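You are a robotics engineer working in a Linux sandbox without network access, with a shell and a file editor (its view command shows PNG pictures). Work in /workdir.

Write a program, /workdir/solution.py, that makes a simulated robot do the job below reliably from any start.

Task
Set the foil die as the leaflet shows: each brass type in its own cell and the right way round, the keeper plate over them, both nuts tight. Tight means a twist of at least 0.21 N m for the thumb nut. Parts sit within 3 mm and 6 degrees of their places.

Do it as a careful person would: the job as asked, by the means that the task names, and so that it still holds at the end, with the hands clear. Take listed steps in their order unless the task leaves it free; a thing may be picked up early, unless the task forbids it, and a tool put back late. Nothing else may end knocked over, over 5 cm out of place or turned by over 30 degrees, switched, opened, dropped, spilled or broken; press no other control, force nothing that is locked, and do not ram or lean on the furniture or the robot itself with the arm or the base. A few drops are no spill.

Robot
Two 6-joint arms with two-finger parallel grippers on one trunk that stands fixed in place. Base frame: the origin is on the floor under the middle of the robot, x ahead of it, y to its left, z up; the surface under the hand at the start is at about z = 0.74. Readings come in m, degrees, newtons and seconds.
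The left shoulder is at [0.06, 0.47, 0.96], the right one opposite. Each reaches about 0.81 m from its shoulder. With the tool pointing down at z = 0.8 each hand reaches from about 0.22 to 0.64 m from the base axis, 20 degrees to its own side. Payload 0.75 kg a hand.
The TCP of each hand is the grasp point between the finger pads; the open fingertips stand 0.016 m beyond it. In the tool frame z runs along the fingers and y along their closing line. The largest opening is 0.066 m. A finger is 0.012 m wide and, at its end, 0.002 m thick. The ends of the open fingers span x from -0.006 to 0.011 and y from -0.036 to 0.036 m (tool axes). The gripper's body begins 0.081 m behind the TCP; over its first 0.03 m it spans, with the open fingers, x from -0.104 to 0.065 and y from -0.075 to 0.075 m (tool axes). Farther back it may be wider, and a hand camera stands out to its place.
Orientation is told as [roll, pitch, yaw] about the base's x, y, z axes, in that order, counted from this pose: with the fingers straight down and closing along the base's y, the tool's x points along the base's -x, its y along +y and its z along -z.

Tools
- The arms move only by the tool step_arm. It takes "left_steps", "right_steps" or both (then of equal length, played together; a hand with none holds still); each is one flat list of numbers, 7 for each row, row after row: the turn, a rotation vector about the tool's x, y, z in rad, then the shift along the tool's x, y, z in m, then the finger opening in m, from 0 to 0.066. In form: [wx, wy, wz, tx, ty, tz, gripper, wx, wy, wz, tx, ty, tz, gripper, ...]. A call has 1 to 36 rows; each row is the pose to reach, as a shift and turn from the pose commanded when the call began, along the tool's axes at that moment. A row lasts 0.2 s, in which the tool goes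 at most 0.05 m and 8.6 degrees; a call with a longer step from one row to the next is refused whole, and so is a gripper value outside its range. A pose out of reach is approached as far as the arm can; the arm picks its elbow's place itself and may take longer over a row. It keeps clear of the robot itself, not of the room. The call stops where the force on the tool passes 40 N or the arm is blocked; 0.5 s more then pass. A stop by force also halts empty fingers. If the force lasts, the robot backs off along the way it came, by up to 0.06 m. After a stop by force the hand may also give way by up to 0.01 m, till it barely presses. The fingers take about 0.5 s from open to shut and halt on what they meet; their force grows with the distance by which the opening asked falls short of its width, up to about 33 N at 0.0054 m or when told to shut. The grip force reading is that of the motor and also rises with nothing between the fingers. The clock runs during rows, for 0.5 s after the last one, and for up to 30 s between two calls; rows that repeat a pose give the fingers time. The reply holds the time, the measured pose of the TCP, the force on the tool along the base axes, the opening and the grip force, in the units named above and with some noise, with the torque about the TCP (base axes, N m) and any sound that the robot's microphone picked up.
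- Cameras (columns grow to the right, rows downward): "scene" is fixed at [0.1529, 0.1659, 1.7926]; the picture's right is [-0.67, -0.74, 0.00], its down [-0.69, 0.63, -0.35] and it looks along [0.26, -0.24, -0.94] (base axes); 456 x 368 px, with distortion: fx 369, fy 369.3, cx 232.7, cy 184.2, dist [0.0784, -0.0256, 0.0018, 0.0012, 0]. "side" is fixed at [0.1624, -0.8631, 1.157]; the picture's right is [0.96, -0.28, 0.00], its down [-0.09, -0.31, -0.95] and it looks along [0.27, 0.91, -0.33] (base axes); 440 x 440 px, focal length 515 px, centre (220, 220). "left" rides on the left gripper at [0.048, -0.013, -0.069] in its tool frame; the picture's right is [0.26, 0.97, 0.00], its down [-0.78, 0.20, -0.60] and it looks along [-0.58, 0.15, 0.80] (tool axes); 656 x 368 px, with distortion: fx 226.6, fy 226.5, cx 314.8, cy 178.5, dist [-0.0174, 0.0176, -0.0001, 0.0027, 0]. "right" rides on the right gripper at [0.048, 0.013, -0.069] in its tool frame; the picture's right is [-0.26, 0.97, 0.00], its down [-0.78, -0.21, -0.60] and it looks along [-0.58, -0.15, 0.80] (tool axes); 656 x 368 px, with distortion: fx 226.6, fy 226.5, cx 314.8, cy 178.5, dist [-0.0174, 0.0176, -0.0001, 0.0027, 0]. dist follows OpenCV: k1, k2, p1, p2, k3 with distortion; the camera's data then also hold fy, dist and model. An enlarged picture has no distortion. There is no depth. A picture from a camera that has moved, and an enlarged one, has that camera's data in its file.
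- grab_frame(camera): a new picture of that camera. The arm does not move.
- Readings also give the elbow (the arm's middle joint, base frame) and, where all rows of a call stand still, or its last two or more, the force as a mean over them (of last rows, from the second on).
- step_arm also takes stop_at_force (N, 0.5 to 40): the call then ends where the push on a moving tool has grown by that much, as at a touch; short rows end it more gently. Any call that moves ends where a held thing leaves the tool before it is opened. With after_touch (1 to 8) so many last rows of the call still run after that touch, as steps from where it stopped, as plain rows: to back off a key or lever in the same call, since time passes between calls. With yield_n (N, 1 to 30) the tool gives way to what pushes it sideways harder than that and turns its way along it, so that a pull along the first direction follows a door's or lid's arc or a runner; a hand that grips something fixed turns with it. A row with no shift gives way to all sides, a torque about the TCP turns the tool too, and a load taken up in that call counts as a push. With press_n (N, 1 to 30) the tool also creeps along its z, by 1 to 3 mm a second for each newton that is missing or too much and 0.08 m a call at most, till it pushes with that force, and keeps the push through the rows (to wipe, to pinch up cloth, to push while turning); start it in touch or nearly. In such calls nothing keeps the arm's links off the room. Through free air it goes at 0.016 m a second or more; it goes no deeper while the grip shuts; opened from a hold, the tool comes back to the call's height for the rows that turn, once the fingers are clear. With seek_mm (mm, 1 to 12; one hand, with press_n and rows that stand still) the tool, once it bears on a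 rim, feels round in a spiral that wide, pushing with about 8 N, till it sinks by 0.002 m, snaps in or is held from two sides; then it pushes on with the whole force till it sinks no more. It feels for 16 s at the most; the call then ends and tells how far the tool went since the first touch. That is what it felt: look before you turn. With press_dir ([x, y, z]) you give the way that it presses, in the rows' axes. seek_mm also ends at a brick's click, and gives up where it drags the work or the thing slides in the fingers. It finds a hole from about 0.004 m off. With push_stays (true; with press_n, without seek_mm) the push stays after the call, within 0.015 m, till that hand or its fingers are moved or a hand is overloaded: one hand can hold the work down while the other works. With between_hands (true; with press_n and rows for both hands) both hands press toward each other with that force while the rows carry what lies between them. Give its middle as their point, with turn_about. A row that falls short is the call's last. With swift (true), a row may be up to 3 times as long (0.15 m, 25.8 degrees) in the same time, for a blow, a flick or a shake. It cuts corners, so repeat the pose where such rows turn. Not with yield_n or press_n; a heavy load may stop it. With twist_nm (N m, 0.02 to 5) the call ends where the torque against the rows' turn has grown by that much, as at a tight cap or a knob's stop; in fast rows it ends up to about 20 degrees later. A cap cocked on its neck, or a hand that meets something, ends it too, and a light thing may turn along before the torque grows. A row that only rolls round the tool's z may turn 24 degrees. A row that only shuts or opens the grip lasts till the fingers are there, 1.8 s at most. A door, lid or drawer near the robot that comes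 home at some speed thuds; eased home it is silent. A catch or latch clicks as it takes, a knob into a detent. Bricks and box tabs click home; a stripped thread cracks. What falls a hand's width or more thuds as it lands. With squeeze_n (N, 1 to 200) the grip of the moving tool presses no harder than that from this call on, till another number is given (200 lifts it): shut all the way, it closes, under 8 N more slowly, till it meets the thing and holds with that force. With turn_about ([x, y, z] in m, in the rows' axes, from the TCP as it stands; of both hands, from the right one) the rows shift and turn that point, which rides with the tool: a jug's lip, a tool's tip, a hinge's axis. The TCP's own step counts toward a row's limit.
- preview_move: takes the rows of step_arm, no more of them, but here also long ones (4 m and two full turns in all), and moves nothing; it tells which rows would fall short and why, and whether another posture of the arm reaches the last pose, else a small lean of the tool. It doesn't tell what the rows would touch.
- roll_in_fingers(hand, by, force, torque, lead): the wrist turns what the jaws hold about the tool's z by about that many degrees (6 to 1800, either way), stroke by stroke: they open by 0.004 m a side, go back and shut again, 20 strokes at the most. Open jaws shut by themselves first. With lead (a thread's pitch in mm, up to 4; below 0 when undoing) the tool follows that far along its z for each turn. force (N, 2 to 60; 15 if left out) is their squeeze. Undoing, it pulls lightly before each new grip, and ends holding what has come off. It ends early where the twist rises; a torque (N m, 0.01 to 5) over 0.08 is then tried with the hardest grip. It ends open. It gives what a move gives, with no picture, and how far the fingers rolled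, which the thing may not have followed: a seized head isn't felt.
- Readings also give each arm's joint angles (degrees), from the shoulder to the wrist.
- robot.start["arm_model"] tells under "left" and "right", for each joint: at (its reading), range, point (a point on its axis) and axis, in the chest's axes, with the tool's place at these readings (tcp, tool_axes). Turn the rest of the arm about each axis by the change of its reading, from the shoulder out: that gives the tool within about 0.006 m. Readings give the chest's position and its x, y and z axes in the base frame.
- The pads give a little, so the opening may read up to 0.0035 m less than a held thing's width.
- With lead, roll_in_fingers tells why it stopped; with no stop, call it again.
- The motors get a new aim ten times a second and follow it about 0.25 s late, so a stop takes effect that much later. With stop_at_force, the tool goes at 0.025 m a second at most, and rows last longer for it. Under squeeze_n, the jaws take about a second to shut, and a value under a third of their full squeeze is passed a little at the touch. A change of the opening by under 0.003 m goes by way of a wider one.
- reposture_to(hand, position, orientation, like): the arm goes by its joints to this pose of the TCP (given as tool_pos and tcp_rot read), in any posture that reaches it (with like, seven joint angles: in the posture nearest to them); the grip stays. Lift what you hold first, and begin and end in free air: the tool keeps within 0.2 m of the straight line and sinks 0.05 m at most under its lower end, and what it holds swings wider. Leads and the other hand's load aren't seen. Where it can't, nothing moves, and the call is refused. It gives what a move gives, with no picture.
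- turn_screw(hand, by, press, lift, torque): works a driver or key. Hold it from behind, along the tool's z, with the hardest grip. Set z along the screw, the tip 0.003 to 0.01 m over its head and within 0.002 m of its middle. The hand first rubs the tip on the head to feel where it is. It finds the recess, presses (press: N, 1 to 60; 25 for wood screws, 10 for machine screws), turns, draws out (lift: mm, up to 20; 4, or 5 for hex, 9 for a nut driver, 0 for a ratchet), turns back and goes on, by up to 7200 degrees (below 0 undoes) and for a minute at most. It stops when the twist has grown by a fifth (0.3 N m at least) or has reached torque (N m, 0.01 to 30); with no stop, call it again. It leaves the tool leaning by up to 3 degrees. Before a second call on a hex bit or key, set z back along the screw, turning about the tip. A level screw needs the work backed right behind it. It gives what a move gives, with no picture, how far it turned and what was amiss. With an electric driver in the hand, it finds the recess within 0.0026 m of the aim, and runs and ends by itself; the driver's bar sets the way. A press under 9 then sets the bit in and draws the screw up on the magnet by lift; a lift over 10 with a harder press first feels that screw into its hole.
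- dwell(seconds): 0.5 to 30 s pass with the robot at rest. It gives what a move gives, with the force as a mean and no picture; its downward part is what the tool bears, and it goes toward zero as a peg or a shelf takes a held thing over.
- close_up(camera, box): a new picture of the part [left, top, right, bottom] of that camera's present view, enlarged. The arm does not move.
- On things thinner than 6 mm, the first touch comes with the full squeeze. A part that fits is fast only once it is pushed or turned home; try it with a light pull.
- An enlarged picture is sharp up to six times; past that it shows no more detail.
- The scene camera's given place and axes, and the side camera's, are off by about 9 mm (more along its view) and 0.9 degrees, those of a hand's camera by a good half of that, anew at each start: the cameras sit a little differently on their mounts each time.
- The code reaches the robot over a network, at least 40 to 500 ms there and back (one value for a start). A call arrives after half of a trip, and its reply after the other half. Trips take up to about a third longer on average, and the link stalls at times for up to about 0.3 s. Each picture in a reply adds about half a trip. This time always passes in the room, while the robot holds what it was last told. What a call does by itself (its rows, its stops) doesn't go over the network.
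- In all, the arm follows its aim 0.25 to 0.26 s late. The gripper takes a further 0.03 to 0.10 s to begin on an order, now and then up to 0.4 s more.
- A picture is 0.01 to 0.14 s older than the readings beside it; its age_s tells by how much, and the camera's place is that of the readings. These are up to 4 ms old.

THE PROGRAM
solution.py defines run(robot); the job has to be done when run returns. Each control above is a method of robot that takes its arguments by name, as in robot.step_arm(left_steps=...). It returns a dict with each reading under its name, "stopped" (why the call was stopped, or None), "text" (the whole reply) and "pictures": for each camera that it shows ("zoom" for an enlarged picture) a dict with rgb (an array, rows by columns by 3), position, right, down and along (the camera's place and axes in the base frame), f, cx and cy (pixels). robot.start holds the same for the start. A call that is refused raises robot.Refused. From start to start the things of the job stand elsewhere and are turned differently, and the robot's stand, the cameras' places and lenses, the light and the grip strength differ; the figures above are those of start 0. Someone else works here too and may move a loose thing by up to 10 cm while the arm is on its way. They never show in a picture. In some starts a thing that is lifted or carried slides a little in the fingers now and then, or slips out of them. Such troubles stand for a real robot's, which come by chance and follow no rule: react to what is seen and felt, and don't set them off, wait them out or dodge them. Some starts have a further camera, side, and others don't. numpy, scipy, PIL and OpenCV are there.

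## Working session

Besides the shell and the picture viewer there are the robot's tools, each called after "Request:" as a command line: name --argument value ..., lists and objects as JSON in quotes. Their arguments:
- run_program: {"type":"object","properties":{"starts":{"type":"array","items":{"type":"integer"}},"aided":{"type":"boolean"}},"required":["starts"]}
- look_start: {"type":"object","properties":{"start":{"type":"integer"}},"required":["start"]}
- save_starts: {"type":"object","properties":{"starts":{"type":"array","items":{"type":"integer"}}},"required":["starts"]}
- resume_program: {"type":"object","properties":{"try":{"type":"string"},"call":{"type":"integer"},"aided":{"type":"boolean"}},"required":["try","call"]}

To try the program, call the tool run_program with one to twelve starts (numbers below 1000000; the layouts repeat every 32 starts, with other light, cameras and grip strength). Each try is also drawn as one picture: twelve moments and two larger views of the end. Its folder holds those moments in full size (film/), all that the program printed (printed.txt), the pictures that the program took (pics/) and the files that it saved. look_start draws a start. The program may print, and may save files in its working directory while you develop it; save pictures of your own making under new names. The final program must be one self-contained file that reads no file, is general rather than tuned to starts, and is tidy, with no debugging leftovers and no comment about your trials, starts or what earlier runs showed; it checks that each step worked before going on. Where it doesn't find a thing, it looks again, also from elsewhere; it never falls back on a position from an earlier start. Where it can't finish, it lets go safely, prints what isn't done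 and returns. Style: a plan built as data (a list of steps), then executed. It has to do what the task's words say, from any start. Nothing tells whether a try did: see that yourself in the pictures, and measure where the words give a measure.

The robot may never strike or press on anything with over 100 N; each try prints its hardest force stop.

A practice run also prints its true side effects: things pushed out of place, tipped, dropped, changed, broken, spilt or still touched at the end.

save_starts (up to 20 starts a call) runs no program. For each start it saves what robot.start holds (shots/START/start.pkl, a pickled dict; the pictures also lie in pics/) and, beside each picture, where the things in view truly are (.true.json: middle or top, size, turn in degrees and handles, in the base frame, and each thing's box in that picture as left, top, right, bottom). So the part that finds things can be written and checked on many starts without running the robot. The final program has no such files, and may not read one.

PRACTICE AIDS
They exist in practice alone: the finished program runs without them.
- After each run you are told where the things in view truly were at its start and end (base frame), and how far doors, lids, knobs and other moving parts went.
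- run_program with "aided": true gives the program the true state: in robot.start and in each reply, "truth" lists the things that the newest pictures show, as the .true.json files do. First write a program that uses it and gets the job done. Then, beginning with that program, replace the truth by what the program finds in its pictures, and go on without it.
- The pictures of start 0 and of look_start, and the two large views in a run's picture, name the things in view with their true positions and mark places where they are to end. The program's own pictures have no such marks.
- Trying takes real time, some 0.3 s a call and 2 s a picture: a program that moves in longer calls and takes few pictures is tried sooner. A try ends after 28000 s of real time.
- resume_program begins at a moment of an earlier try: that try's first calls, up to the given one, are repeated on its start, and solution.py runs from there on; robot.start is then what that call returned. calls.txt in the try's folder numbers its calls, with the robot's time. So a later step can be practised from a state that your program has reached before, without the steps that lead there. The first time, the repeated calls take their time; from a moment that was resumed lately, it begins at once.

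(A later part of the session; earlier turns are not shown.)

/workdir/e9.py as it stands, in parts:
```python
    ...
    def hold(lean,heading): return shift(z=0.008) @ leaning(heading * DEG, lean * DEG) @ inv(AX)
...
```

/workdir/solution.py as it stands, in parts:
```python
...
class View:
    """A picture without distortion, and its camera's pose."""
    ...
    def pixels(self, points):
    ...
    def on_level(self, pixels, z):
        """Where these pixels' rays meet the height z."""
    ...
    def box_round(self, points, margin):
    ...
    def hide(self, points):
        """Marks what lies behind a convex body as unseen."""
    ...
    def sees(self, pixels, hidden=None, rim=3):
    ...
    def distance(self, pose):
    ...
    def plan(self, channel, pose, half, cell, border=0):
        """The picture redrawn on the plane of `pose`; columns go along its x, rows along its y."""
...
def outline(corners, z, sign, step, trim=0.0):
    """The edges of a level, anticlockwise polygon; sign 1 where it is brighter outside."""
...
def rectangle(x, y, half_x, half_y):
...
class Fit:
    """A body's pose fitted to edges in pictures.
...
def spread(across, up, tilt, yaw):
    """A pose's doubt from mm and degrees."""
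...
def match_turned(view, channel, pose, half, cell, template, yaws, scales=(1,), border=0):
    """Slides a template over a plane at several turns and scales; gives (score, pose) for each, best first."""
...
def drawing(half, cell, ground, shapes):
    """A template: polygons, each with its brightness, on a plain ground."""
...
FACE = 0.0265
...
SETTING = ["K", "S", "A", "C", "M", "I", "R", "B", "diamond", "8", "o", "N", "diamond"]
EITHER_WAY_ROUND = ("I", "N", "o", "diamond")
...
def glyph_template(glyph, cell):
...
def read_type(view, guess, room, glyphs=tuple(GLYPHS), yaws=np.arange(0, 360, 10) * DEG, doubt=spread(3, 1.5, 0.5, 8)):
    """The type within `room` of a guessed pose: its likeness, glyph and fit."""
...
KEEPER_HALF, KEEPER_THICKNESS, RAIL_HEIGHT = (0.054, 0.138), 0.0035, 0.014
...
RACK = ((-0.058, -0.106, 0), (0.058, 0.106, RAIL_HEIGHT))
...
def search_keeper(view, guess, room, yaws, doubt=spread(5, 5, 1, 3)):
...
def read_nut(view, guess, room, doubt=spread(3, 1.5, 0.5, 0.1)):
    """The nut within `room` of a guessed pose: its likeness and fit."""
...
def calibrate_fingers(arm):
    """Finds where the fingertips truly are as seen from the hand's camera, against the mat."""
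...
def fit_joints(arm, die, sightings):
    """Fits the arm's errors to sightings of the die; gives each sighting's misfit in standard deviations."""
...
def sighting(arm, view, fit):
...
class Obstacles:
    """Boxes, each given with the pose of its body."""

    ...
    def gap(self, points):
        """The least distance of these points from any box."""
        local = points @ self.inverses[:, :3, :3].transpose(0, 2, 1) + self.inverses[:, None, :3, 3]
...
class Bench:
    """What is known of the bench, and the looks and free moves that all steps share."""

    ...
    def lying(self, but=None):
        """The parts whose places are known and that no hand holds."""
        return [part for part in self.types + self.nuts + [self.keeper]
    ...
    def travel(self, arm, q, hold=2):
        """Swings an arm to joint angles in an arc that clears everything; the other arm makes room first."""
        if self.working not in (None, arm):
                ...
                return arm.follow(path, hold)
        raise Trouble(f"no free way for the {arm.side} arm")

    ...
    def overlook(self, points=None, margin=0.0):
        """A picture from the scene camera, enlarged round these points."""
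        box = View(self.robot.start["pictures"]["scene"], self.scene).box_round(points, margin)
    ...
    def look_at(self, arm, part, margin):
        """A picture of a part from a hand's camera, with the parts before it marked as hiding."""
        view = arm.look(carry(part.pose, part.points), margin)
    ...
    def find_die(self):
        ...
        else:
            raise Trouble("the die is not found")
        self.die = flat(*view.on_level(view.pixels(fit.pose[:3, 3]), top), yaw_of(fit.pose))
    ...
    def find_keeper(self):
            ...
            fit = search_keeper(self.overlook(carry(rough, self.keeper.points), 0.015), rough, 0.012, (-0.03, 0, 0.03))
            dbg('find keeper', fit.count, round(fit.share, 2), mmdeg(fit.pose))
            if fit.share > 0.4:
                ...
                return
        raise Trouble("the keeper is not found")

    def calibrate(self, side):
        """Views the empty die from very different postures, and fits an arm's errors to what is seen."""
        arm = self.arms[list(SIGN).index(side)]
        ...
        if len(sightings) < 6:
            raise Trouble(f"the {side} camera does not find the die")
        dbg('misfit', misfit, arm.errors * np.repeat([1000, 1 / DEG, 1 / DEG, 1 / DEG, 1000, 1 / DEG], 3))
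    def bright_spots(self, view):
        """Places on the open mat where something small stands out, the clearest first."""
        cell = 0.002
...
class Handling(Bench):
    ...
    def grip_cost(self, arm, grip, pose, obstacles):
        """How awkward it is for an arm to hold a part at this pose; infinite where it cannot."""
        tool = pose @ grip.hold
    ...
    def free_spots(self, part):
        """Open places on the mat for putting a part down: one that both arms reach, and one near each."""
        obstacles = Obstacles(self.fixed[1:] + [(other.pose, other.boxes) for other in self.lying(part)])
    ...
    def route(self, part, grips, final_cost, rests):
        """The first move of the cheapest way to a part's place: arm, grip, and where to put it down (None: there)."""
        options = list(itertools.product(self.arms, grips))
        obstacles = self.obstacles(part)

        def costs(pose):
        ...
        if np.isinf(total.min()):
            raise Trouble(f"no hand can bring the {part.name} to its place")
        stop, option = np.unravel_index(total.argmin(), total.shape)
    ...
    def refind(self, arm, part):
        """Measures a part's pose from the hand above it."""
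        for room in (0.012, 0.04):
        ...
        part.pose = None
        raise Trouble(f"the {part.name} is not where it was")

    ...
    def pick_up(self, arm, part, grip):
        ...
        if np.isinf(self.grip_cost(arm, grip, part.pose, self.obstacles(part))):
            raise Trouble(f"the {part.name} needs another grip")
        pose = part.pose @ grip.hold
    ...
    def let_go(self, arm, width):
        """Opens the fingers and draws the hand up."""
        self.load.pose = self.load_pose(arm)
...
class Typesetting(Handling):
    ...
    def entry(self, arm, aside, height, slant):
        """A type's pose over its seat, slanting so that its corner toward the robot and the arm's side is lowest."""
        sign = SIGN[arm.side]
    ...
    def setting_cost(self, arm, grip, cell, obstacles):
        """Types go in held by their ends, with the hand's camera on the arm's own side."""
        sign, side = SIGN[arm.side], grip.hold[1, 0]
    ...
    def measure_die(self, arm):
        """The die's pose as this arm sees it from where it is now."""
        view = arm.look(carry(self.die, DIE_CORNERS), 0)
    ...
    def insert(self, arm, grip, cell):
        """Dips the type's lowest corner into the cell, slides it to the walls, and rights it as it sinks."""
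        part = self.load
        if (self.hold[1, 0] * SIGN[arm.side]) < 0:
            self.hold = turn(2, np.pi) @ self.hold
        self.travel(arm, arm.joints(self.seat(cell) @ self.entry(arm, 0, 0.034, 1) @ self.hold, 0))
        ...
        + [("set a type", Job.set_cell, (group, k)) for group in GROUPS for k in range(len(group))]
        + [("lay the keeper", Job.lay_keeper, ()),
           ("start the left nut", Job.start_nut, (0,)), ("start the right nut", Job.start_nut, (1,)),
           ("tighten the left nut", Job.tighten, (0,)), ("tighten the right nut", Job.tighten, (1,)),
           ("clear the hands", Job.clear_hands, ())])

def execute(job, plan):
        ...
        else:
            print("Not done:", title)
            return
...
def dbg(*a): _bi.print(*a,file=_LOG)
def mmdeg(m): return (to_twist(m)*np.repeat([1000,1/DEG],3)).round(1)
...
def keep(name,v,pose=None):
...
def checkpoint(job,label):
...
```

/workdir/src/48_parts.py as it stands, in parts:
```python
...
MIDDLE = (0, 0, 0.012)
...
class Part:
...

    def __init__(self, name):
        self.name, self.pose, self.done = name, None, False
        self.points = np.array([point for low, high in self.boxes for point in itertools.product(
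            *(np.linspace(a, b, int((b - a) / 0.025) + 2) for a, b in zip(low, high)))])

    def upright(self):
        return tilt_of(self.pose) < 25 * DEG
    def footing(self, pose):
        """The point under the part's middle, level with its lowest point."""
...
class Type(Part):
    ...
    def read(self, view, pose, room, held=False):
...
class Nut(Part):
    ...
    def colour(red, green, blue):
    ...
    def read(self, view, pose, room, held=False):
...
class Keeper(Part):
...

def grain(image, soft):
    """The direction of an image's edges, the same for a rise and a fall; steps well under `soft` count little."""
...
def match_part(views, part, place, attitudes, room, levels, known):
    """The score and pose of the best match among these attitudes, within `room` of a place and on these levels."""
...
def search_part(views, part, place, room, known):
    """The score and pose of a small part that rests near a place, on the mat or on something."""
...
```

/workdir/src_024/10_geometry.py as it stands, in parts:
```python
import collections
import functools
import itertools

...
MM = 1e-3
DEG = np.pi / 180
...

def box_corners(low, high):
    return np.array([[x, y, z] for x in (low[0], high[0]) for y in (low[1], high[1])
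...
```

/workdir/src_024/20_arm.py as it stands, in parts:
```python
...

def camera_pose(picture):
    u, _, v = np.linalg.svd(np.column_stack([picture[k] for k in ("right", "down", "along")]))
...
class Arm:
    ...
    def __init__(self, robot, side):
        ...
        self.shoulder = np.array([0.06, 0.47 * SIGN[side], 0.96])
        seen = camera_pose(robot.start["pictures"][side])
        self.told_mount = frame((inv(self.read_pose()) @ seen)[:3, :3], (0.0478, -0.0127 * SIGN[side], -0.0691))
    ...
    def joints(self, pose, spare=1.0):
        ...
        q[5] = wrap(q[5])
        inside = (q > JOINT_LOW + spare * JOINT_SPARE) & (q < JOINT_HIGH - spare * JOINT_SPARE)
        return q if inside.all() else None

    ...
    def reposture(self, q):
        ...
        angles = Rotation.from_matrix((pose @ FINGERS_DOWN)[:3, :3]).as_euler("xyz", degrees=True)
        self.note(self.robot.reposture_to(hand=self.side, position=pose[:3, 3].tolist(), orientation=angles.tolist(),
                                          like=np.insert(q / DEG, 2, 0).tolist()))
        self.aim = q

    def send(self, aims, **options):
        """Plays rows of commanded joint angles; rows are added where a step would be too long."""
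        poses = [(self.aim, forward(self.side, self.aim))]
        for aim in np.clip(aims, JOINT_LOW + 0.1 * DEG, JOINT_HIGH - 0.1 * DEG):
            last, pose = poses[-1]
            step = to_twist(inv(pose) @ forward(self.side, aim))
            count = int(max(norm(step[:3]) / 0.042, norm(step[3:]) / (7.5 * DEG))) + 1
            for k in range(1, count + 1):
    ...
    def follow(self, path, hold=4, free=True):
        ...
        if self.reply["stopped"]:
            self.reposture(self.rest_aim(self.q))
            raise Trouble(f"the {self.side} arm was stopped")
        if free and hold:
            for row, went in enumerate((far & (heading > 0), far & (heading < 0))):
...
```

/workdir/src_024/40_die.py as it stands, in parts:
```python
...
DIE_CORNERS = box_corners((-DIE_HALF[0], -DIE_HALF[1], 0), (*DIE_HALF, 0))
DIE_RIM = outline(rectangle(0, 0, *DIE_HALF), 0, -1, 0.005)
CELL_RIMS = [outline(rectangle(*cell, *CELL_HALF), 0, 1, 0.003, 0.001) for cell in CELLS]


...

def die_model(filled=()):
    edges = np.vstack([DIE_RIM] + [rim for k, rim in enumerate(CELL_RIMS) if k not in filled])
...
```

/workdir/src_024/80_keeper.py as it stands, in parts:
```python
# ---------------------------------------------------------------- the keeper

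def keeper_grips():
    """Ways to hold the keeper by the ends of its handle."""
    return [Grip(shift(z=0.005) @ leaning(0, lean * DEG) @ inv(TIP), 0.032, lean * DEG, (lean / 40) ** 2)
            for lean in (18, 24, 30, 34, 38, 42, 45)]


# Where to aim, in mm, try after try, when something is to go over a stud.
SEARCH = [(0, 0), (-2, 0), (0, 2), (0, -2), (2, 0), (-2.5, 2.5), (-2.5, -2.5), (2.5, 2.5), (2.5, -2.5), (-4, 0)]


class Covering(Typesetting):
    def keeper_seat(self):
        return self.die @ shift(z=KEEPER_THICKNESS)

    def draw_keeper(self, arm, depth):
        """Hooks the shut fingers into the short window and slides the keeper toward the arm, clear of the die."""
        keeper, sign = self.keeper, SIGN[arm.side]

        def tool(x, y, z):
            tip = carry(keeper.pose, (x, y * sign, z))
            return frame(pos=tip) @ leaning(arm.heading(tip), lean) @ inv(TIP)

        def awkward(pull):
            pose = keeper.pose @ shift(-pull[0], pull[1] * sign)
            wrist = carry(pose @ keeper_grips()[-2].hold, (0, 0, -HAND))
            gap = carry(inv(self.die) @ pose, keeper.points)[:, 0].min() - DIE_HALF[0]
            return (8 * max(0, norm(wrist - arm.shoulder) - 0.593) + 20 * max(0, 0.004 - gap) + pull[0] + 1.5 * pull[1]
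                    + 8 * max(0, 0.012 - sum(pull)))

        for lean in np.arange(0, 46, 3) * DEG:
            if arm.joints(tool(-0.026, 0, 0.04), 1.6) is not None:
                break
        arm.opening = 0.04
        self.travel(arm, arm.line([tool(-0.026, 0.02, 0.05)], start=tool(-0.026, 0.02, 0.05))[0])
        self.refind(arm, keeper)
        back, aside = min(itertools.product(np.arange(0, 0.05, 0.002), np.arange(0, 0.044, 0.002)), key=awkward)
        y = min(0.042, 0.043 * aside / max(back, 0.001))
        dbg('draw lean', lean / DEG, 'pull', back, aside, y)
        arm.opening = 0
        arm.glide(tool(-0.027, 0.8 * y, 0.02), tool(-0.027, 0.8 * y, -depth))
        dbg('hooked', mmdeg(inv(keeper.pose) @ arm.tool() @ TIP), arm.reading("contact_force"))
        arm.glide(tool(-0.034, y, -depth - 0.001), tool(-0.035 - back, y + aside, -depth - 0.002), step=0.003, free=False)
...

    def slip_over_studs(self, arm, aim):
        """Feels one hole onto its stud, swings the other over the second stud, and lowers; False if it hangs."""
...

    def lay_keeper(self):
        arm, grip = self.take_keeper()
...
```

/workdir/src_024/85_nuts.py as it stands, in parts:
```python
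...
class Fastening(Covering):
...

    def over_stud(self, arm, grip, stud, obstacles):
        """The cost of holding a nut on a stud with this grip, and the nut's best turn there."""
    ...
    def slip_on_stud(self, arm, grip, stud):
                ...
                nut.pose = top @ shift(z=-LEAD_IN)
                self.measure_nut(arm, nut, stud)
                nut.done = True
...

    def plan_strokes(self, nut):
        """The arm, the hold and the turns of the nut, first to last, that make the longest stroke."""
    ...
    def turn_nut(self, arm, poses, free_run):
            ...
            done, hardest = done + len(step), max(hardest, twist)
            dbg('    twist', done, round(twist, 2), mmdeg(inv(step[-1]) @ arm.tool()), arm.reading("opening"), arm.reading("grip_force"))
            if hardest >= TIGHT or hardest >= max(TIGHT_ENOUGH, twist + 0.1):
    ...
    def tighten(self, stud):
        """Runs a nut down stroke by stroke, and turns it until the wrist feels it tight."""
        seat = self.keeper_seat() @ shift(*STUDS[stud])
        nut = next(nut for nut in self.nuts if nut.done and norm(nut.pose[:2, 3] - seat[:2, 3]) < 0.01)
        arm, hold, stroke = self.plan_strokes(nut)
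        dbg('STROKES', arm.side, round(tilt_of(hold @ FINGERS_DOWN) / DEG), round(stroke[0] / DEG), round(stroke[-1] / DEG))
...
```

View /workdir/v/a.png

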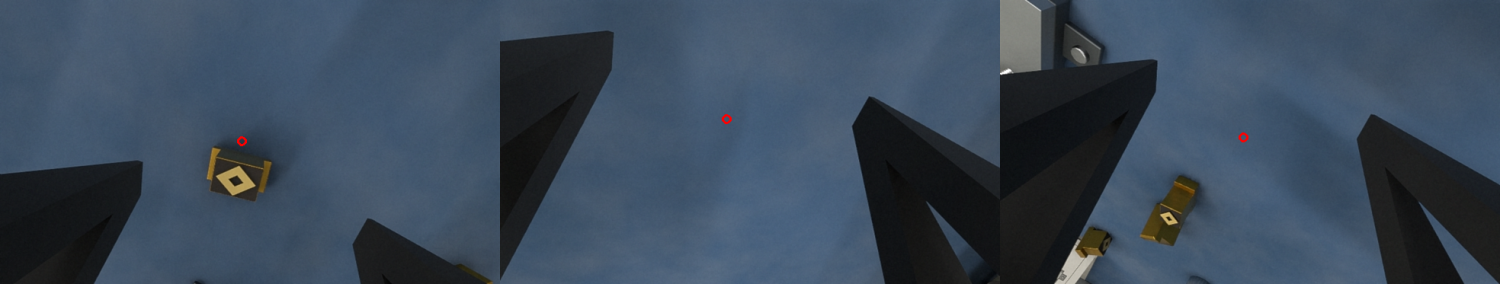

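```bash
cd /workdir && python3 - <<'E'
def sub(p,a,b,n=1):
    s=open(p).read(); assert s.count(a)>=1,(p,a); open(p,'w').write(s.replace(a,b))
p='src/20_arm.py'
sub(p,'''        inside = (q > JOINT_LOW + spare * JOINT_SPARE) & (q < JOINT_HIGH - spare * JOINT_SPARE)
''','''        inside = (q > JOINT_LOW + spare * JOINT_SPARE) & (q < upper_limits(q) - spare * JOINT_SPARE)
''')
sub(p,'''def camera_pose(picture):''','''def upper_limits(q):
    """The joints' upper limits; a stretched arm must keep its shoulder off the robot's own platform."""
    limits = JOINT_HIGH.copy()
    limits[1] = min(limits[1], 56.6 * DEG + 0.085 * q[0] + 0.24 * q[2])
    return limits


def camera_pose(picture):''')
sub(p,'''        self.note(self.robot.reposture_to(hand=self.side, position=pose[:3, 3].tolist(), orientation=angles.tolist(),
                                          like=np.insert(q / DEG, 2, 0).tolist()))
        self.aim = q
''','''        self.note(self.robot.reposture_to(hand=self.side, position=pose[:3, 3].tolist(), orientation=angles.tolist(),
                                          like=np.insert(q / DEG, 2, 0).tolist()))
        self.aim = q

    def take_stock(self):
        """After a stop the commanded pose is unknown: orders the arm to stay where it is."""
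        try:
            self.reposture(self.rest_aim(self.q))
        except self.robot.Refused:
            self.aim = self.q
''')
sub(p,'''            self.reposture(self.rest_aim(self.q))
            raise Trouble(f"the {self.side} arm was stopped")
        if free and hold:''','''            self.take_stock()
            raise Trouble(f"the {self.side} arm was stopped")
        if free and hold and norm((self.tool(last) - self.tool())[:3, 3]) < 0.012:''')
p='src/40_die.py'
s=open(p).read()
s=s[:s.index("def die_model(")]+'''def die_model(view, pose):
    return [(DIE_EDGES, "grey", None)]


def fit_die(view, guesses):
    """The empty die's best fit. Its rows look much the same one cell further on, so those places are tried too."""
    return max((Fit([view], pose @ shift(y=aside), die_model, spread(20, 20, 6, 6), (10, 7, 5, 3, 2))
                for pose in guesses for aside in (0, -CELL_PITCH, CELL_PITCH)), key=lambda fit: fit.count)


def search_die(view, guess, room, yaws, scales):
    cell = 0.002
    starts = match_turned(view, "red", guess, np.add(DIE_HALF, room), cell, die_template(cell), yaws, scales, border=50)
    return fit_die(view, [guess] + [pose for _, pose in starts[:3]])


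'''
s=s.replace('''DIE_RIM = outline(rectangle(0, 0, *DIE_HALF), 0, -1, 0.005)
CELL_RIMS = [outline(rectangle(*cell, *CELL_HALF), 0, 1, 0.003, 0.001) for cell in CELLS]
''','''DIE_EDGES = np.vstack([outline(rectangle(0, 0, *DIE_HALF), 0, -1, 0.005)]
                      + [outline(rectangle(*cell, *CELL_HALF), 0, 1, 0.003, 0.001) for cell in CELLS])
''')
open(p,'w').write(s)
p='src/48_parts.py'
sub(p,'''    def __init__(self, name):
        self.name, self.pose, self.done = name, None, False
''','''    def __init__(self, name, near):
        self.name, self.near, self.pose, self.done = name, np.array(near), None, False
''')
sub(p,'''    def upright(self):''','''    def lose(self):
        """Forgets the pose, but not where to begin looking."""
        if self.pose is not None:
            self.near = self.pose[:2, 3].copy()
        self.pose, self.done = None, False

    def upright(self):''')
p='src/10_geometry.py'
sub(p,'import collections\n','import collections\nimport contextlib\n')
E
cat > src/60_bench.py <<'E'
# ---------------------------------------------------------------- the bench

HOVER = 0.05
TABLE_MIDDLE, TABLE_HALF = np.array([0.48, 0]), np.array([0.3, 0.62])
PLATFORM = ((-0.5, -1, 0), (0.175, 1, 0.85))
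BOARD, BOARD_SLANT = ((0, -0.215, 0), (0.1, 0.215, 0.33)), 24 * DEG


class Obstacles:
    """Boxes, each given with the pose of its body."""

    def __init__(self, bodies):
        boxes = [(pose, np.array(box)) for pose, boxes in bodies for box in boxes]
        self.inverses = inv(np.array([pose @ shift(*box.mean(0)) for pose, box in boxes]))
        self.halves = np.array([(box[1] - box[0]) / 2 for _, box in boxes])

    def gap(self, points):
        """The least distance of these points from any box."""
        local = points @ self.inverses[:, :3, :3].transpose(0, 2, 1) + self.inverses[:, None, :3, 3]
        beyond = abs(local) - self.halves[:, None]
        return (norm(np.maximum(beyond, 0), axis=2) + np.minimum(beyond.max(2), 0)).min()


class Bench:
    """What is known of the bench, and the looks and free moves that all steps share."""

    def __init__(self, robot):
        self.robot = robot
        self.arms = [Arm(robot, side) for side in SIGN]
        self.scene = camera_pose(robot.start["pictures"]["scene"])
        self.fixed = [(np.eye(4), [PLATFORM, ((-1, -1, 0), (2, 1, TABLE))])]
        self.die, self.board, self.spots = None, None, []
        self.types = [Type(glyph, TABLE_MIDDLE + cell) for glyph, cell in zip(SETTING, CELLS)]
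        self.nuts = [Nut("nut", TABLE_MIDDLE + stud) for stud in STUDS]
        self.keeper = Keeper("keeper", TABLE_MIDDLE)
        self.working, self.shunned = None, []
        self.load, self.grip, self.hold, self.origin = None, None, None, None

    def lying(self, but=None):
        """The parts whose places are known and that no hand holds."""
        return [part for part in self.types + self.nuts + [self.keeper]
                if part.pose is not None and part not in (but, self.load)]

    def obstacles(self, but=None):
        return Obstacles(self.fixed + [(part.pose, part.boxes) for part in self.lying(but)])

    def nearer_arm(self, point):
        return min(self.arms, key=lambda arm: norm(arm.shoulder - point))

    def park(self, arm):
        q = arm.joints(shift(0.3, 0.58 * SIGN[arm.side], 0.95) @ leaning(0, 10 * DEG))
        if self.board is None:
            arm.reposture(q)
        else:
            self.travel(arm, q)
        self.working = None

    def clear_hands(self):
        if self.working:
            self.park(self.working)

    def travel(self, arm, q):
        """Swings an arm to joint angles in an arc that clears everything; the other arm makes room first."""
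        if q is None:
            raise Trouble(f"beyond the {arm.side} arm's reach")
        if self.working is not arm:
            self.clear_hands()
        self.working = arm
        points, obstacles = hand_points(max(arm.opening, 0.02)), self.obstacles()
        if self.load:
            points = np.vstack([points, carry(inv(self.hold), self.load.points)])
        need = min(0.025, *(obstacles.gap(carry(arm.tool(end), points)) - 0.002 for end in (arm.q, q)))
        for rise in (0, 2, 4, 7, 11, 16, 23, 32):
            path = arm.arc(q, rise * DEG)
            if all(obstacles.gap(carry(arm.tool(way), points)) > need for way in path):
                return arm.follow(path, hold=2)
        raise Trouble(f"no free way for the {arm.side} arm")

    def stands(self, arm, target, distances, room):
        """Joint angles for looking at a target from above that leave the open hand this much room."""
        obstacles = self.obstacles()
        return np.array([q for q, slant in arm.viewpoints(target, distances)
                         if slant < 52 * DEG and obstacles.gap(carry(arm.tool(q), hand_points(OPEN))) > room])

    def views_round(self, points, margin, distances):
        """Pictures of these points from above and from two more sides, by the nearer hand."""
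        target = np.reshape(points, (-1, 3)).mean(0)
        arm = self.nearer_arm(target)
        stands = self.stands(arm, target, distances, 0.04)
        if not len(stands):
            return []
        rays = np.array([arm.camera(q)[:3, 3] - target for q in stands])
        effort = 2 * norm(rays, axis=1)
        rays /= norm(rays, axis=1)[:, None]
        views, gain, arm.opening = [], 2 * rays[:, 2], OPEN
        for _ in range(3):
            k = np.argmax(gain - effort - 0.08 * norm(stands - arm.q, axis=1))
            gain = np.minimum(gain, norm(rays - rays[k], axis=1))
            self.travel(arm, stands[k])
            views.append(arm.look(points, margin))
        return views

    def overlook(self, points=None, margin=0.0):
        """A picture from the scene camera, enlarged round these points."""
        box = View(self.robot.start["pictures"]["scene"], self.scene).box_round(points, margin)
        return View(self.robot.close_up(camera="scene", box=box)["pictures"]["zoom"], self.scene)

    def lookouts(self):
        """Ways to see the whole bench: the scene camera, and then each hand's camera from high above."""
        yield self.overlook
        for arm in self.arms:
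            self.clear_hands()
            self.working = arm
            arm.reposture(arm.joints(shift(0.4, 0.15 * SIGN[arm.side], 1.05) @ leaning(0, 25 * DEG, np.pi / 2 * SIGN[arm.side])))
            yield arm.look

    def look_at(self, arm, part, margin):
        """A picture of a part from a hand's camera, with the parts before it marked as hiding."""
        view = arm.look(carry(part.pose, part.points), margin)
        for other in self.lying(part):
            if other is not self.keeper and view.distance(other.pose) < view.distance(part.pose):
                view.hide(carry(other.pose, other.points))
        return view


class Finding(Bench):
    """Finding the things, and calibrating the arms on the die."""

    def find_die(self):
        """Parks the arms and finds the die from above; all places then count from this die."""
        for arm in self.arms:
            self.park(arm)
        top, cell = TABLE + DIE_HEIGHT, 0.004
        for look in self.lookouts():
            rough = match_turned(look(), "red", flat(*TABLE_MIDDLE, top), (0.25, 0.45), cell, die_template(cell),
                                 np.arange(-20, 21, 4) * DEG, border=50)[0][1]
            view = look(carry(rough, DIE_CORNERS), 0.03)
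            fit = search_die(view, rough, 0.03, np.arange(-4, 5, 2) * DEG, (1,))
            if fit.share > 0.5:
                self.die = flat(*view.on_level(view.pixels(fit.pose[:3, 3]), top), yaw_of(fit.pose))
                if not self.working:
                    self.scene = frame(pos=(self.die - fit.pose)[:3, 3]) @ self.scene
                self.keeper.near = carry(self.die, (0.15, 0, 0))[:2]
                return
        raise Trouble("the die is not found")

    def find_keeper(self):
        self.clear_hands()
        top = TABLE + RAIL_HEIGHT + KEEPER_THICKNESS
        for look, room in ((look, room) for look in self.lookouts() for room in (0.08, 0.16, 0.25)):
            guess = flat(*self.keeper.near, top)
            rough = search_keeper(look(guess[:3, 3], 0.1 + room), guess, room, np.arange(-40, 41, 4) * DEG).pose
            view = look(carry(rough, self.keeper.points), 0.015)
            fit = search_keeper(view, rough, 0.012, (-0.03, 0, 0.03), spread(5, 5, 3, 3))
            dbg('find keeper', fit.count, round(fit.share, 2), mmdeg(fit.pose))
            if fit.share > 0.35:
                self.keeper.pose = flat(*view.on_level(view.pixels(fit.pose[:3, 3]), top), yaw_of(fit.pose))
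                return
        raise Trouble("the keeper is not found")

    def find_leaflet(self):
        """The leaflet's board leans back behind the keeper; its lower edge gives its place."""
        cell = 0.003
        template = drawing((0.018, 0.25), cell, 0, [(rectangle(0.05, 0, 0.05, BOARD[1][1]), 1)])
        guess = flat(*carry(self.die, (0.27, 0, 0))[:2], TABLE, yaw_of(self.die))
        for look in self.lookouts():
            score, foot = match_turned(look(), "red", guess, (0.1, 0.42), cell, template, np.arange(-6, 7) * DEG, border=50)[0]
            dbg('leaflet', score, mmdeg(foot))
            if score > 0.8:
                self.board = foot @ turn(1, BOARD_SLANT)
                rack = flat(*self.keeper.pose[:2, 3], TABLE, yaw_of(self.keeper.pose))
                self.fixed += [(self.die, DIE_BOXES), (self.board, [BOARD]), (rack, [RACK])]
                return
        raise Trouble("the leaflet is not found")

    def calibrate(self, arm):
        """Views the empty die from very different postures, and fits an arm's errors to what is seen."""
        self.park(arm)
        calibrate_fingers(arm)
        stands = self.stands(arm, self.die[:3, 3], (0.2, 0.28), 0.06)
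        chosen = [stands[np.argmin(norm(stands - arm.q, axis=1))]]
        while len(chosen) < 10:
            apart = norm((stands[:, None] - chosen) * (3, 2, 2, 1, 1, 0.4), axis=2).min(1)
            chosen.append(stands[np.argmax(apart)])
        sightings, misfits = [], np.zeros(0)
        while chosen:
            self.travel(arm, chosen.pop(int(np.argmin([abs(q - arm.q).sum() for q in chosen]))))
            view = arm.look(carry(self.die, DIE_CORNERS), 0.03 if len(sightings) < 3 else 0.008)
            fit = fit_die(view, [self.die])
            if len(sightings) < 3 or fit.share < 0.7:
                fit = search_die(view, fit.pose if fit.share > 0.6 else self.die, 0.07, np.arange(-12, 13, 3) * DEG, (0.92, 1, 1.08))
            dbg('die', arm.side, fit.count, round(fit.share, 2), mmdeg(inv(self.die) @ fit.pose))
            if fit.share > 0.6 and fit.count > 100:
                sightings.append(sighting(arm, view, fit))
                misfits = fit_joints(arm, self.die, sightings)
        dbg('misfit', misfits, arm.errors * np.repeat([1000, 1 / DEG, 1 / DEG, 1 / DEG, 1000, 1 / DEG], 3))
        if (misfits < 4).sum() < 7:
            arm.set_errors(np.zeros(18))
            raise Trouble(f"the {arm.side} camera's views of the die do not agree")

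    def bright_spots(self, view):
        """Places on the open mat where something small stands out, the clearest first."""
        cell = 0.002
        red = view.plan("red", flat(*TABLE_MIDDLE, TABLE + 0.02), TABLE_HALF, cell, border=100)
        red = np.log(cv2.GaussianBlur(red, (0, 0), 3) + 5)
        lift = red - cv2.morphologyEx(red, cv2.MORPH_OPEN, np.ones((25, 25)))
        rows, columns = np.nonzero((lift == cv2.dilate(lift, np.ones((13, 13)))) & (lift > 0.15))
        order = np.argsort(-lift[rows, columns])
        spots = np.column_stack([columns, rows])[order] * cell - TABLE_HALF + TABLE_MIDDLE
        fixed = Obstacles(self.fixed[1:])
        view.hide(carry(self.board, box_corners(*BOARD)))
        return [spot for spot in spots
                if fixed.gap(np.array([[*spot, TABLE + 0.008]])) > 0.002 and view.sees(view.pixels([*spot, TABLE + 0.02]))]

    def survey(self):
        """Finds from above the types and nuts that stand on the mat, and notes the spots that show something else."""
        self.clear_hands()
        spots, found, self.spots = self.bright_spots(self.overlook()), [], []
        while spots:
            view = self.overlook(np.array([*spots[0], TABLE]), 0.02)
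            shown = [k == 0 or view.sees(view.pixels([*spot, TABLE + 0.02]), rim=0.03 * view.f / view.distance(self.die))
                     for k, spot in enumerate(spots)]
            for spot in itertools.compress(spots, shown):
                score, name, fit = read_type(view, flat(*spot, TABLE), 0.014)
                if score < 0.8:
                    name, (score, fit) = "nut", self.nuts[0].read(view, flat(*spot, TABLE), 0.014)
                dbg('spot', spot * 1000, name, round(score, 2), round(fit.share, 2), fit.pose[:3, 3] * 1000)
                if score < 0.8:
                    self.spots.append(spot)
                elif all(norm(fit.pose[:3, 3] - pose[:3, 3]) > 0.012 for _, pose in found):
                    found.append((name, fit.pose))
            spots = [spot for spot, seen in zip(spots, shown) if not seen]
        loose = [part for part in self.types + self.nuts if not part.done]
        for part in loose:
            part.lose()
        pairs = [(part, pose) for part in loose for name, pose in found if name == part.name]
        for part, pose in sorted(pairs, key=lambda pair: norm(pair[0].near - pair[1][:2, 3])):
            if part.pose is None and not any(other.pose is pose for other in loose):
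                part.pose = pose

    def lookalikes(self, part):
        """The corners of the known things that have this part's colour."""
        known = [carry(other.pose, other.points) for other in self.lying(part) if type(other) is type(part)]
        if part in self.nuts:
            known += [carry(self.board, box_corners(*BOARD))] + [carry(self.die, DIE_CORNERS)] * (not self.keeper.done)
        return known

    def search_at(self, part, place, room):
        """The score and pose of what looks most like this part near a place, as a hand sees it from three sides."""
        views = self.views_round(place + MIDDLE, 0.04, (0.17, 0.22, 0.3))
        if not views:
            return 0, None
        score, pose = search_part(views, part, place, room, self.lookalikes(part))
        dbg('search', part.name, place * 1000, 'score', round(score), 'tilt', round(tilt_of(pose) / DEG), part.footing(pose) * 1000)
        for view in views: keep('search ' + part.name, view, pose)
        if score > FAINT and part in self.types and tilt_of(pose) < DEG:
            likeness, glyph, fit = read_type(views[0], pose, 0.005)
            dbg('  read', glyph, round(likeness, 2))
            if likeness > 0.8 and glyph != part.name:
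                for other in [other for other in self.types if other.name == glyph and other.pose is None][:1]:
                    other.pose = fit.pose
                return 0, None
        return score, pose

    def inspect(self, part):
        """Sees how a small part rests, about where it is thought to be."""
        score, pose = self.search_at(part, part.footing(part.pose), 0.02)
        if score < FAINT:
            part.lose()
            raise Trouble(f"the {part.name} is not where it was")
        part.pose = pose

    def hunt(self, part):
        """Searches with the hands for a small part: at unexplained spots, and all round where it last was."""
        steps = np.arange(-4, 5) * 0.06
        grid = [place for place in part.near + list(itertools.product(steps, steps))
                if (abs(place - TABLE_MIDDLE) < TABLE_HALF).all()]
        places = sorted([(norm(place - part.near) - bonus, *place) for group, bonus in ((self.spots, 0.15), (grid, 0))
                         for place in group])
        best = 0, None
        for k, (_, x, y) in enumerate(places[:45]):
            best = max(best, self.search_at(part, np.array([x, y, TABLE + 0.01]), 0.033), key=lambda find: find[0])
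            if best[0] > max(FAINT, CLEAR - 4 * k):
                part.pose = best[1]
                return
        raise Trouble(f"the {part.name} is not found")


E
python3 - <<'E'
p='/workdir/src/48_parts.py'; s=open(p).read()
s=s.replace('''def grain(image, soft):''','''# Scores of a match: below FAINT there is no such part; above CLEAR there is no need to search on.
FAINT, CLEAR = 45, 80


def grain(image, soft):''')
open(p,'w').write(s)
E
cat > src/70_types.py <<'E'
# ---------------------------------------------------------------- gripping and passing on

FINGER_ROOM = 0.014


class Handling(Finding):
    def grip_cost(self, arm, grip, pose, obstacles):
        """How awkward it is for an arm to hold a part at this pose; infinite where it cannot."""
        tool = pose @ grip.hold
        lean = np.arctan2(-tool[2, 0], -tool[2, 2]) / DEG
        if abs(tool[2, 1]) > 0.25 or not -48 < lean < 53:
            return np.inf
        q = arm.joints(tool)
        if q is None or arm.joints(shift(z=HOVER) @ tool) is None:
            return np.inf
        hand = carry(tool, hand_points(grip.width + FINGER_ROOM))
        gap = min(obstacles.gap(hand), obstacles.gap(hand + 0.015 * UP))
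        if gap < 0.002:
            return np.inf
        posture = 0.002 * max(0, 40 - q[2] / DEG) ** 2 + 0.1 * q[3] ** 2 + 0.02 * q[5] ** 2
        slant = 0.25 * ((lean - 10) / 40) ** 2 + 0.1 * (lean < -1) + 2 * abs(tool[2, 1])
        failed = sum(norm(other[:3, :3] - tool[:3, :3]) < 0.12 and norm(other[:2, 3] - tool[:2, 3]) < 0.015
                     for other in self.shunned)
        return posture + slant + 0.15 * (grip.width < 0.02) + 50 * max(0, 0.008 - gap) + failed

    def easiest(self, arm, grip, part, pose, obstacles):
        """The least cost of a grip among the poses that are the same to this part, and that pose."""
        return min(((self.grip_cost(arm, grip, pose @ spin, obstacles), pose @ spin) for spin in part.spins),
                   key=lambda option: option[0])

    def free_spots(self, part):
        """Open places on the mat for putting a part down: one that both arms reach, and one near each."""
        obstacles = Obstacles(self.fixed[1:] + [(other.pose, other.boxes) for other in self.lying(part)])
        grid = np.array([(x, y, TABLE) for x in np.arange(0.26, 0.47, 0.02) for y in np.arange(-0.4, 0.41, 0.02)])
        crowding = np.array([6 * max(0, 0.06 - obstacles.gap(point[None] + 0.005 * UP)) for point in grid])
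        return [grid[np.argmin(norm(grid[:, :2] - wish, axis=1) + crowding)]
                for wish in ((0.3, 0), (0.33, 0.18), (0.33, -0.18))]

    def route(self, part, final_cost=None):
        """The first move of the cheapest way to a part's place: arm, grip, and where to put it down (None: there).

        Without a final cost, the part is only to stand upright on a free spot.
        """
        options = list(itertools.product(self.arms, part.grips))
        obstacles = self.obstacles(part)

        def costs(pose):
            return np.array([self.easiest(*option, part, pose, obstacles)[0] for option in options])

        first = costs(part.pose)
        last = np.array([final_cost(*option) if final_cost else np.inf for option in options])
        if (first + last).min() < 1.5:
            return *options[np.argmin(first + last)], None
        tilts = [np.eye(4)] + part.releases * (not part.upright())
        attitudes = part.attitudes(tilts, 360 if len(tilts) == 1 and part in self.nuts else 20)
        stops = [frame(pos=spot) @ attitude for spot in self.free_spots(part) for attitude in attitudes]
        at_stops = np.array([costs(stop) for stop in stops])
        onward = (1.5 + (at_stops + last).min(1) if final_cost else
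                  np.array([tilt_of(stop) if tilt_of(stop) < 25 * DEG else np.inf for stop in stops]))
        for _ in range(3):
            onward = np.minimum(onward, 1.5 + (at_stops + (at_stops + onward[:, None]).min(0)).min(1))
        total = np.vstack([first + at_stops + onward[:, None], first + last])
        if np.isinf(total.min()):
            raise Trouble(f"no hand can bring the {part.name} to its place")
        stop, option = np.unravel_index(total.argmin(), total.shape)
        if stop == len(stops):
            return *options[option], None
        return *options[option], self.easiest(*options[option], part, stops[stop], obstacles)[1]

    def refind(self, arm, part):
        """Measures a part's pose from the hand above it."""
        for room in (0.012, 0.04):
            view = self.look_at(arm, part, room)
            if part.upright():
                score, fit = part.read(view, part.pose, room)
                seen, pose = score > 0.8, fit.pose
            else:
                place = part.footing(part.pose)
                attitudes = [turn(2, yaw * DEG) @ frame(pos=-place) @ part.pose for yaw in range(-9, 10, 3)]
                score, pose = match_part([view], part, place, attitudes, room / 2, place[2:], self.lookalikes(part))
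                seen = score > FAINT / 2
            dbg('refind', part.name, round(score, 2), mmdeg(inv(part.pose) @ pose))
            keep('refind ' + part.name, view, pose)
            if seen:
                part.pose = pose
                return
        part.lose()
        raise Trouble(f"the {part.name} is not where it was")

    def check_grip(self, arm, part, grip):
        if abs(arm.reading("opening") - (grip.width - 0.0015)) > 0.003:
            raise Trouble(f"the {part.name} is not in the {arm.side} hand")

    def grasp(self, arm, part, grip):
        """Shuts the fingers on a part; False if from close by it turns out to need another grip."""
        _, part.pose = self.easiest(arm, grip, part, part.pose, self.obstacles(part))
        arm.opening = grip.width + FINGER_ROOM
        self.travel(arm, arm.joints(shift(z=HOVER) @ part.pose @ grip.hold))
        self.refind(arm, part)
        pose = part.pose @ grip.hold
        if np.isinf(self.grip_cost(arm, grip, part.pose, self.obstacles(part))):
            dbg('needs another grip')
            self.shunned.append(pose)
            return False
        arm.glide(shift(z=0.025) @ pose, pose, step=0.006)
        arm.settle(pose, 0.0015, 2)
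        dbg('at grip', mmdeg(inv(part.pose) @ arm.tool() @ inv(grip.hold)))
        if norm((arm.tool() @ TIP - pose @ TIP)[:3, 3]) > 0.006:
            raise Trouble(f"the fingers do not get round the {part.name}")
        arm.set_opening(0)
        dbg('gripped', arm.reading("opening"), arm.reading("grip_force"))
        self.check_grip(arm, part, grip)
        self.load, self.grip, self.hold, self.origin = part, grip, inv(part.pose) @ arm.tool(), part.pose
        return True

    def load_pose(self, arm):
        return arm.tool() @ inv(self.hold)

    def lift(self, arm):
        arm.weight = self.load.weight
        arm.glide(shift(z=HOVER) @ arm.tool(), step=0.005 if arm.weight else 0.008, hold=2)
        self.check_grip(arm, self.load, self.grip)

    def measure_hold(self, arm):
        """Measures how a part that was picked up standing sits in the fingers."""
        part = self.load
        self.check_grip(arm, part, self.grip)
        part.pose = self.load_pose(arm)
        view = self.look_at(arm, part, 0.004)
        score, fit = part.read(view, part.pose, 0.005, held=True)
        dbg('hold', part.name, round(score, 2), fit.count, round(fit.share, 2), mmdeg(inv(part.pose) @ fit.pose), arm.reading("opening"))
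        keep('hold ' + part.name, view, fit.pose)
        if fit.share > 0.4:
            self.hold = inv(fit.pose) @ arm.tool()

    def let_go(self, arm):
        """Opens the fingers and draws the hand up."""
        self.load.pose = self.load_pose(arm)
        arm.set_opening(max(self.grip.width, arm.reading("opening")) + 0.008)
        self.load, arm.weight = None, 0
        arm.glide(shift(z=0.015) @ arm.tool(), shift(z=0.04) @ arm.tool(), step=0.007, hold=2)

    def put_down(self, arm, pose, measure):
        part = self.load
        self.travel(arm, arm.joints(shift(z=HOVER) @ pose @ self.hold, 0))
        if measure:
            self.measure_hold(arm)
        arm.glide(shift(z=0.006) @ pose @ self.hold, step=0.008, hold=0)
        arm.glide(shift(z=-0.002 if measure else -0.004) @ pose @ self.hold, step=0.003, free=False)
        dbg('put', mmdeg(inv(pose) @ self.load_pose(arm)))
        self.let_go(arm)
        part.pose = frame(pose[:3, :3], (*part.pose[:2, 3], pose[2, 3]))

    def bring(self, part, final_cost=None):
        """Stands a part up and passes it on until a hand holds it with a grip that serves, and gives that arm.

        Without a final cost, the part is left standing on a free spot.
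        """
        if part.pose is None:
            self.hunt(part)
        elif part in self.nuts:
            self.inspect(part)
        for _ in range(10):
            stood = part.upright()
            arm, grip, stop = self.route(part, final_cost if stood else None)
            dbg('MOVE', part.name, arm.side, 'lean', round(grip.lean / DEG), grip.width, part.pose[:3, 3], round(tilt_of(part.pose) / DEG), None if stop is None else (stop[:2, 3], round(yaw_of(stop) / DEG), round(tilt_of(stop) / DEG)))
            if not self.grasp(arm, part, grip):
                continue
            self.lift(arm)
            if stop is None:
                return arm
            self.put_down(arm, stop, measure=stood)
            if not stood:
                self.inspect(part)
            if not final_cost and part.upright():
                return None
        raise Trouble(f"the {part.name} does not come to its place")


# ---------------------------------------------------------------- setting the types

class Typesetting(Handling):
    def seat(self, cell):
        return self.die @ shift(*CELLS[cell], -CELL_DEPTH)

    def entry(self, arm, aside, height, slant):
        """A type's pose over its seat, slanting so that its corner toward the robot and the arm's side is lowest."""
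        sign = SIGN[arm.side]
        return (shift(-aside, sign * aside, CELL_DEPTH + height) @ turn(0, -sign * slant * 7 * DEG)
                @ turn(1, -slant * 4 * DEG))

    def setting_cost(self, cell, obstacles, arm, grip):
        """Types go in held by their ends, with the hand's camera on the arm's own side."""
        sign, side = SIGN[arm.side], grip.hold[1, 0]
        if not 0 <= grip.lean < 36 * DEG or abs(side) < 0.5 or (side * sign < 0 and SETTING[cell] not in EITHER_WAY_ROUND):
            return np.inf
        neighbour = carry(self.seat(cell), (0, sign * CELL_PITCH, 0))
        crowded = any(part.done and norm(part.pose[:3, 3] - neighbour) < 0.005 for part in self.types)
        pose = self.seat(cell) @ shift(z=0.003) @ turn(2, np.pi * (side * sign < 0))
        return self.grip_cost(arm, grip, pose, obstacles) + crowded * (max(0, grip.lean / DEG - 12) / 8) ** 2

    def measure_die(self, arm):
        """The die's pose as this arm sees it from where it is now."""
        view = arm.look(carry(self.die, DIE_CORNERS), 0)
        for part in self.lying(self.keeper) + [self.load]:
            view.hide(carry(part.pose, part.points))
        fit = Fit([view], self.die, die_model, spread(1, 1, 0.25, 0.25), (6, 4, 3, 2))
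        dbg('die', fit.count, round(fit.share, 2), mmdeg(inv(self.die) @ fit.pose))
        keep('die', view, fit.pose)
        return fit.pose if fit.share > 0.4 else self.die

    def insert(self, arm, cell, aside):
        """Dips the type's lowest corner into the cell, slides it to the walls, and rights it as it sinks.

        Gives the seat as this arm sees it, or None if the type stays on the rim.
        """
        self.travel(arm, arm.joints(self.seat(cell) @ self.entry(arm, 0, 0.034, 1) @ self.hold, 0))
        self.measure_hold(arm)
        seat = self.measure_die(arm) @ inv(self.die) @ self.seat(cell)

        def tool(aside, height, slant):
            return seat @ self.entry(arm, aside * MM, height * MM, slant) @ self.hold

        def height():
            return (inv(seat) @ self.load_pose(arm))[2, 3]

        arm.glide(tool(aside, 22, 1), tool(aside, 5, 1), step=0.005, hold=3)
        dbg('entry', mmdeg(inv(seat) @ self.load_pose(arm)))
        if height() > CELL_DEPTH + 0.013:
            raise Trouble(f"something is in the way of the {self.load.name}")
        arm.settle(tool(aside, 5, 1), 0.0013)
        arm.glide(tool(aside, -1.5, 1), step=0.002, free=False)
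        dbg('down ', mmdeg(inv(seat) @ self.load_pose(arm)), arm.reading("contact_force"))
        arm.glide(tool(1.6, -4, 1), step=0.001, free=False)
        dbg('slide', mmdeg(inv(seat) @ self.load_pose(arm)), arm.reading("contact_force"))
        arm.glide(tool(0.6, -7, 0.4), tool(0, -9, 0), step=0.002, free=False)
        dbg('home ', mmdeg(inv(seat) @ self.load_pose(arm)), arm.reading("contact_force"))
        if height() < 0.004:
            return seat
        arm.glide(tool(0, 30, 0), step=0.005)
        return None

    def set_type(self, cell):
        part = self.types[cell]
        if part.done:
            return
        arm = self.bring(part, functools.partial(self.setting_cost, cell, Obstacles(self.fixed)))
        if self.hold[1, 0] * SIGN[arm.side] < 0:
            self.hold = turn(2, np.pi) @ self.hold
        for aside in (-1.2, -2, -0.6, -2.6):
            seat = self.insert(arm, cell, aside)
            if seat is not None:
                break
        else:
            raise Trouble(f"the {part.name} does not go into its cell")
        self.let_go(arm)
        part.pose = seat
        view = self.look_at(arm, part, 0.006)
        score, _, fit = read_type(view, seat, 0.005, (part.name,), (0,), spread(2, 3, 3, 2))
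        dbg('seated', part.name, round(score, 2), fit.count, round(fit.share, 2), mmdeg(inv(seat) @ fit.pose))
        keep('seated ' + part.name, view, fit.pose)
        if score < 0.85 or not alike(seat, fit.pose, 0.003, 4 * DEG):
            raise Trouble(f"the {part.name} does not sit in its cell")
        part.pose, part.done = self.seat(cell), True

    def check_types(self):
        """Sets what is not set, and reads the whole die: each glyph must show at its place from every side."""
        for cell in range(len(CELLS)):
            self.set_type(cell)
        faces = [self.seat(cell) @ shift(z=FACE) for cell in range(len(CELLS))]
        right, wrong = np.zeros(len(faces)), np.zeros(len(faces))
        for view in self.views_round([face[:3, 3] for face in faces], 0.02, (0.2, 0.26)):
            keep('check', view)
            matches = [match_turned(view, "red", face, (0.016, 0.013), 0.0003, glyph_template(glyph, 0.0003), (-0.03, 0, 0.03))[0]
                       for glyph, face in zip(SETTING, faces)]
            offsets = np.array([(pose - face)[:2, 3] for (_, pose), face in zip(matches, faces)])
            shown = np.array([view.sees(view.pixels(carry(face, box_corners((-0.01, -0.008, 0), (0.01, 0.008, 0))))).all() for face in faces])
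            good = (np.array([score for score, _ in matches]) > 0.7) & (norm(offsets - np.median(offsets, 0), axis=1) < 0.0022)
            dbg('check', np.array([score for score, _ in matches]), shown * 1, norm(offsets - np.median(offsets, 0), axis=1) * 1000, np.median(offsets, 0) * 1000)
            right, wrong = right + (shown & good), wrong + (shown & ~good)
        amiss = list(itertools.compress(self.types, wrong > right))
        for part in amiss:
            part.lose()
        if amiss:
            raise Trouble("out of place: " + ", ".join(part.name for part in amiss))


E
python3 - <<'E'
def sub(p,a,b,n=1):
    s=open(p).read(); assert s.count(a)>=1,(p,a); open(p,'w').write(s.replace(a,b))
sub('/workdir/src/10_geometry.py','def box_corners(','''def alike(a, b, distance, angle):
    step = to_twist(inv(a) @ b)
    return norm(step[:3]) < distance and norm(step[3:]) < angle


def box_corners(''')
s=open('/workdir/src/80_keeper.py').read()
slip=s[s.index("    def slip_over_studs"):s.index("    def lay_keeper")]
open('/workdir/src/80_keeper.py','w').write('''# ---------------------------------------------------------------- the keeper

# Where to aim, in mm, try after try, when something is to go over a stud.
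SEARCH = [(0, 0), (-2, 0), (0, 2), (0, -2), (2, 0), (-2.5, 2.5), (-2.5, -2.5), (2.5, 2.5), (2.5, -2.5), (-4, 0)]
# How far from the shoulder the wrist may be for gripping the keeper, and for lifting it.
GRIP_REACH, LIFT_REACH = 0.593, 0.567


class Covering(Typesetting):
    def keeper_seat(self):
        return self.die @ shift(z=KEEPER_THICKNESS)

    def inspect_keeper(self):
        """Measures from three sides how the keeper lies."""
        keeper = self.keeper
        if keeper.pose is None:
            self.find_keeper()
        views = self.views_round(carry(keeper.pose, keeper.points), 0.015, (0.2, 0.26, 0.32))
        starts = [search_keeper(view, shift(z=rise) @ keeper.pose, 0.03, np.arange(-4, 5, 2) * DEG, spread(5, 6, 4, 3)).pose
                  for view in views[:2] for rise in (-0.01, 0.005, 0.02)]
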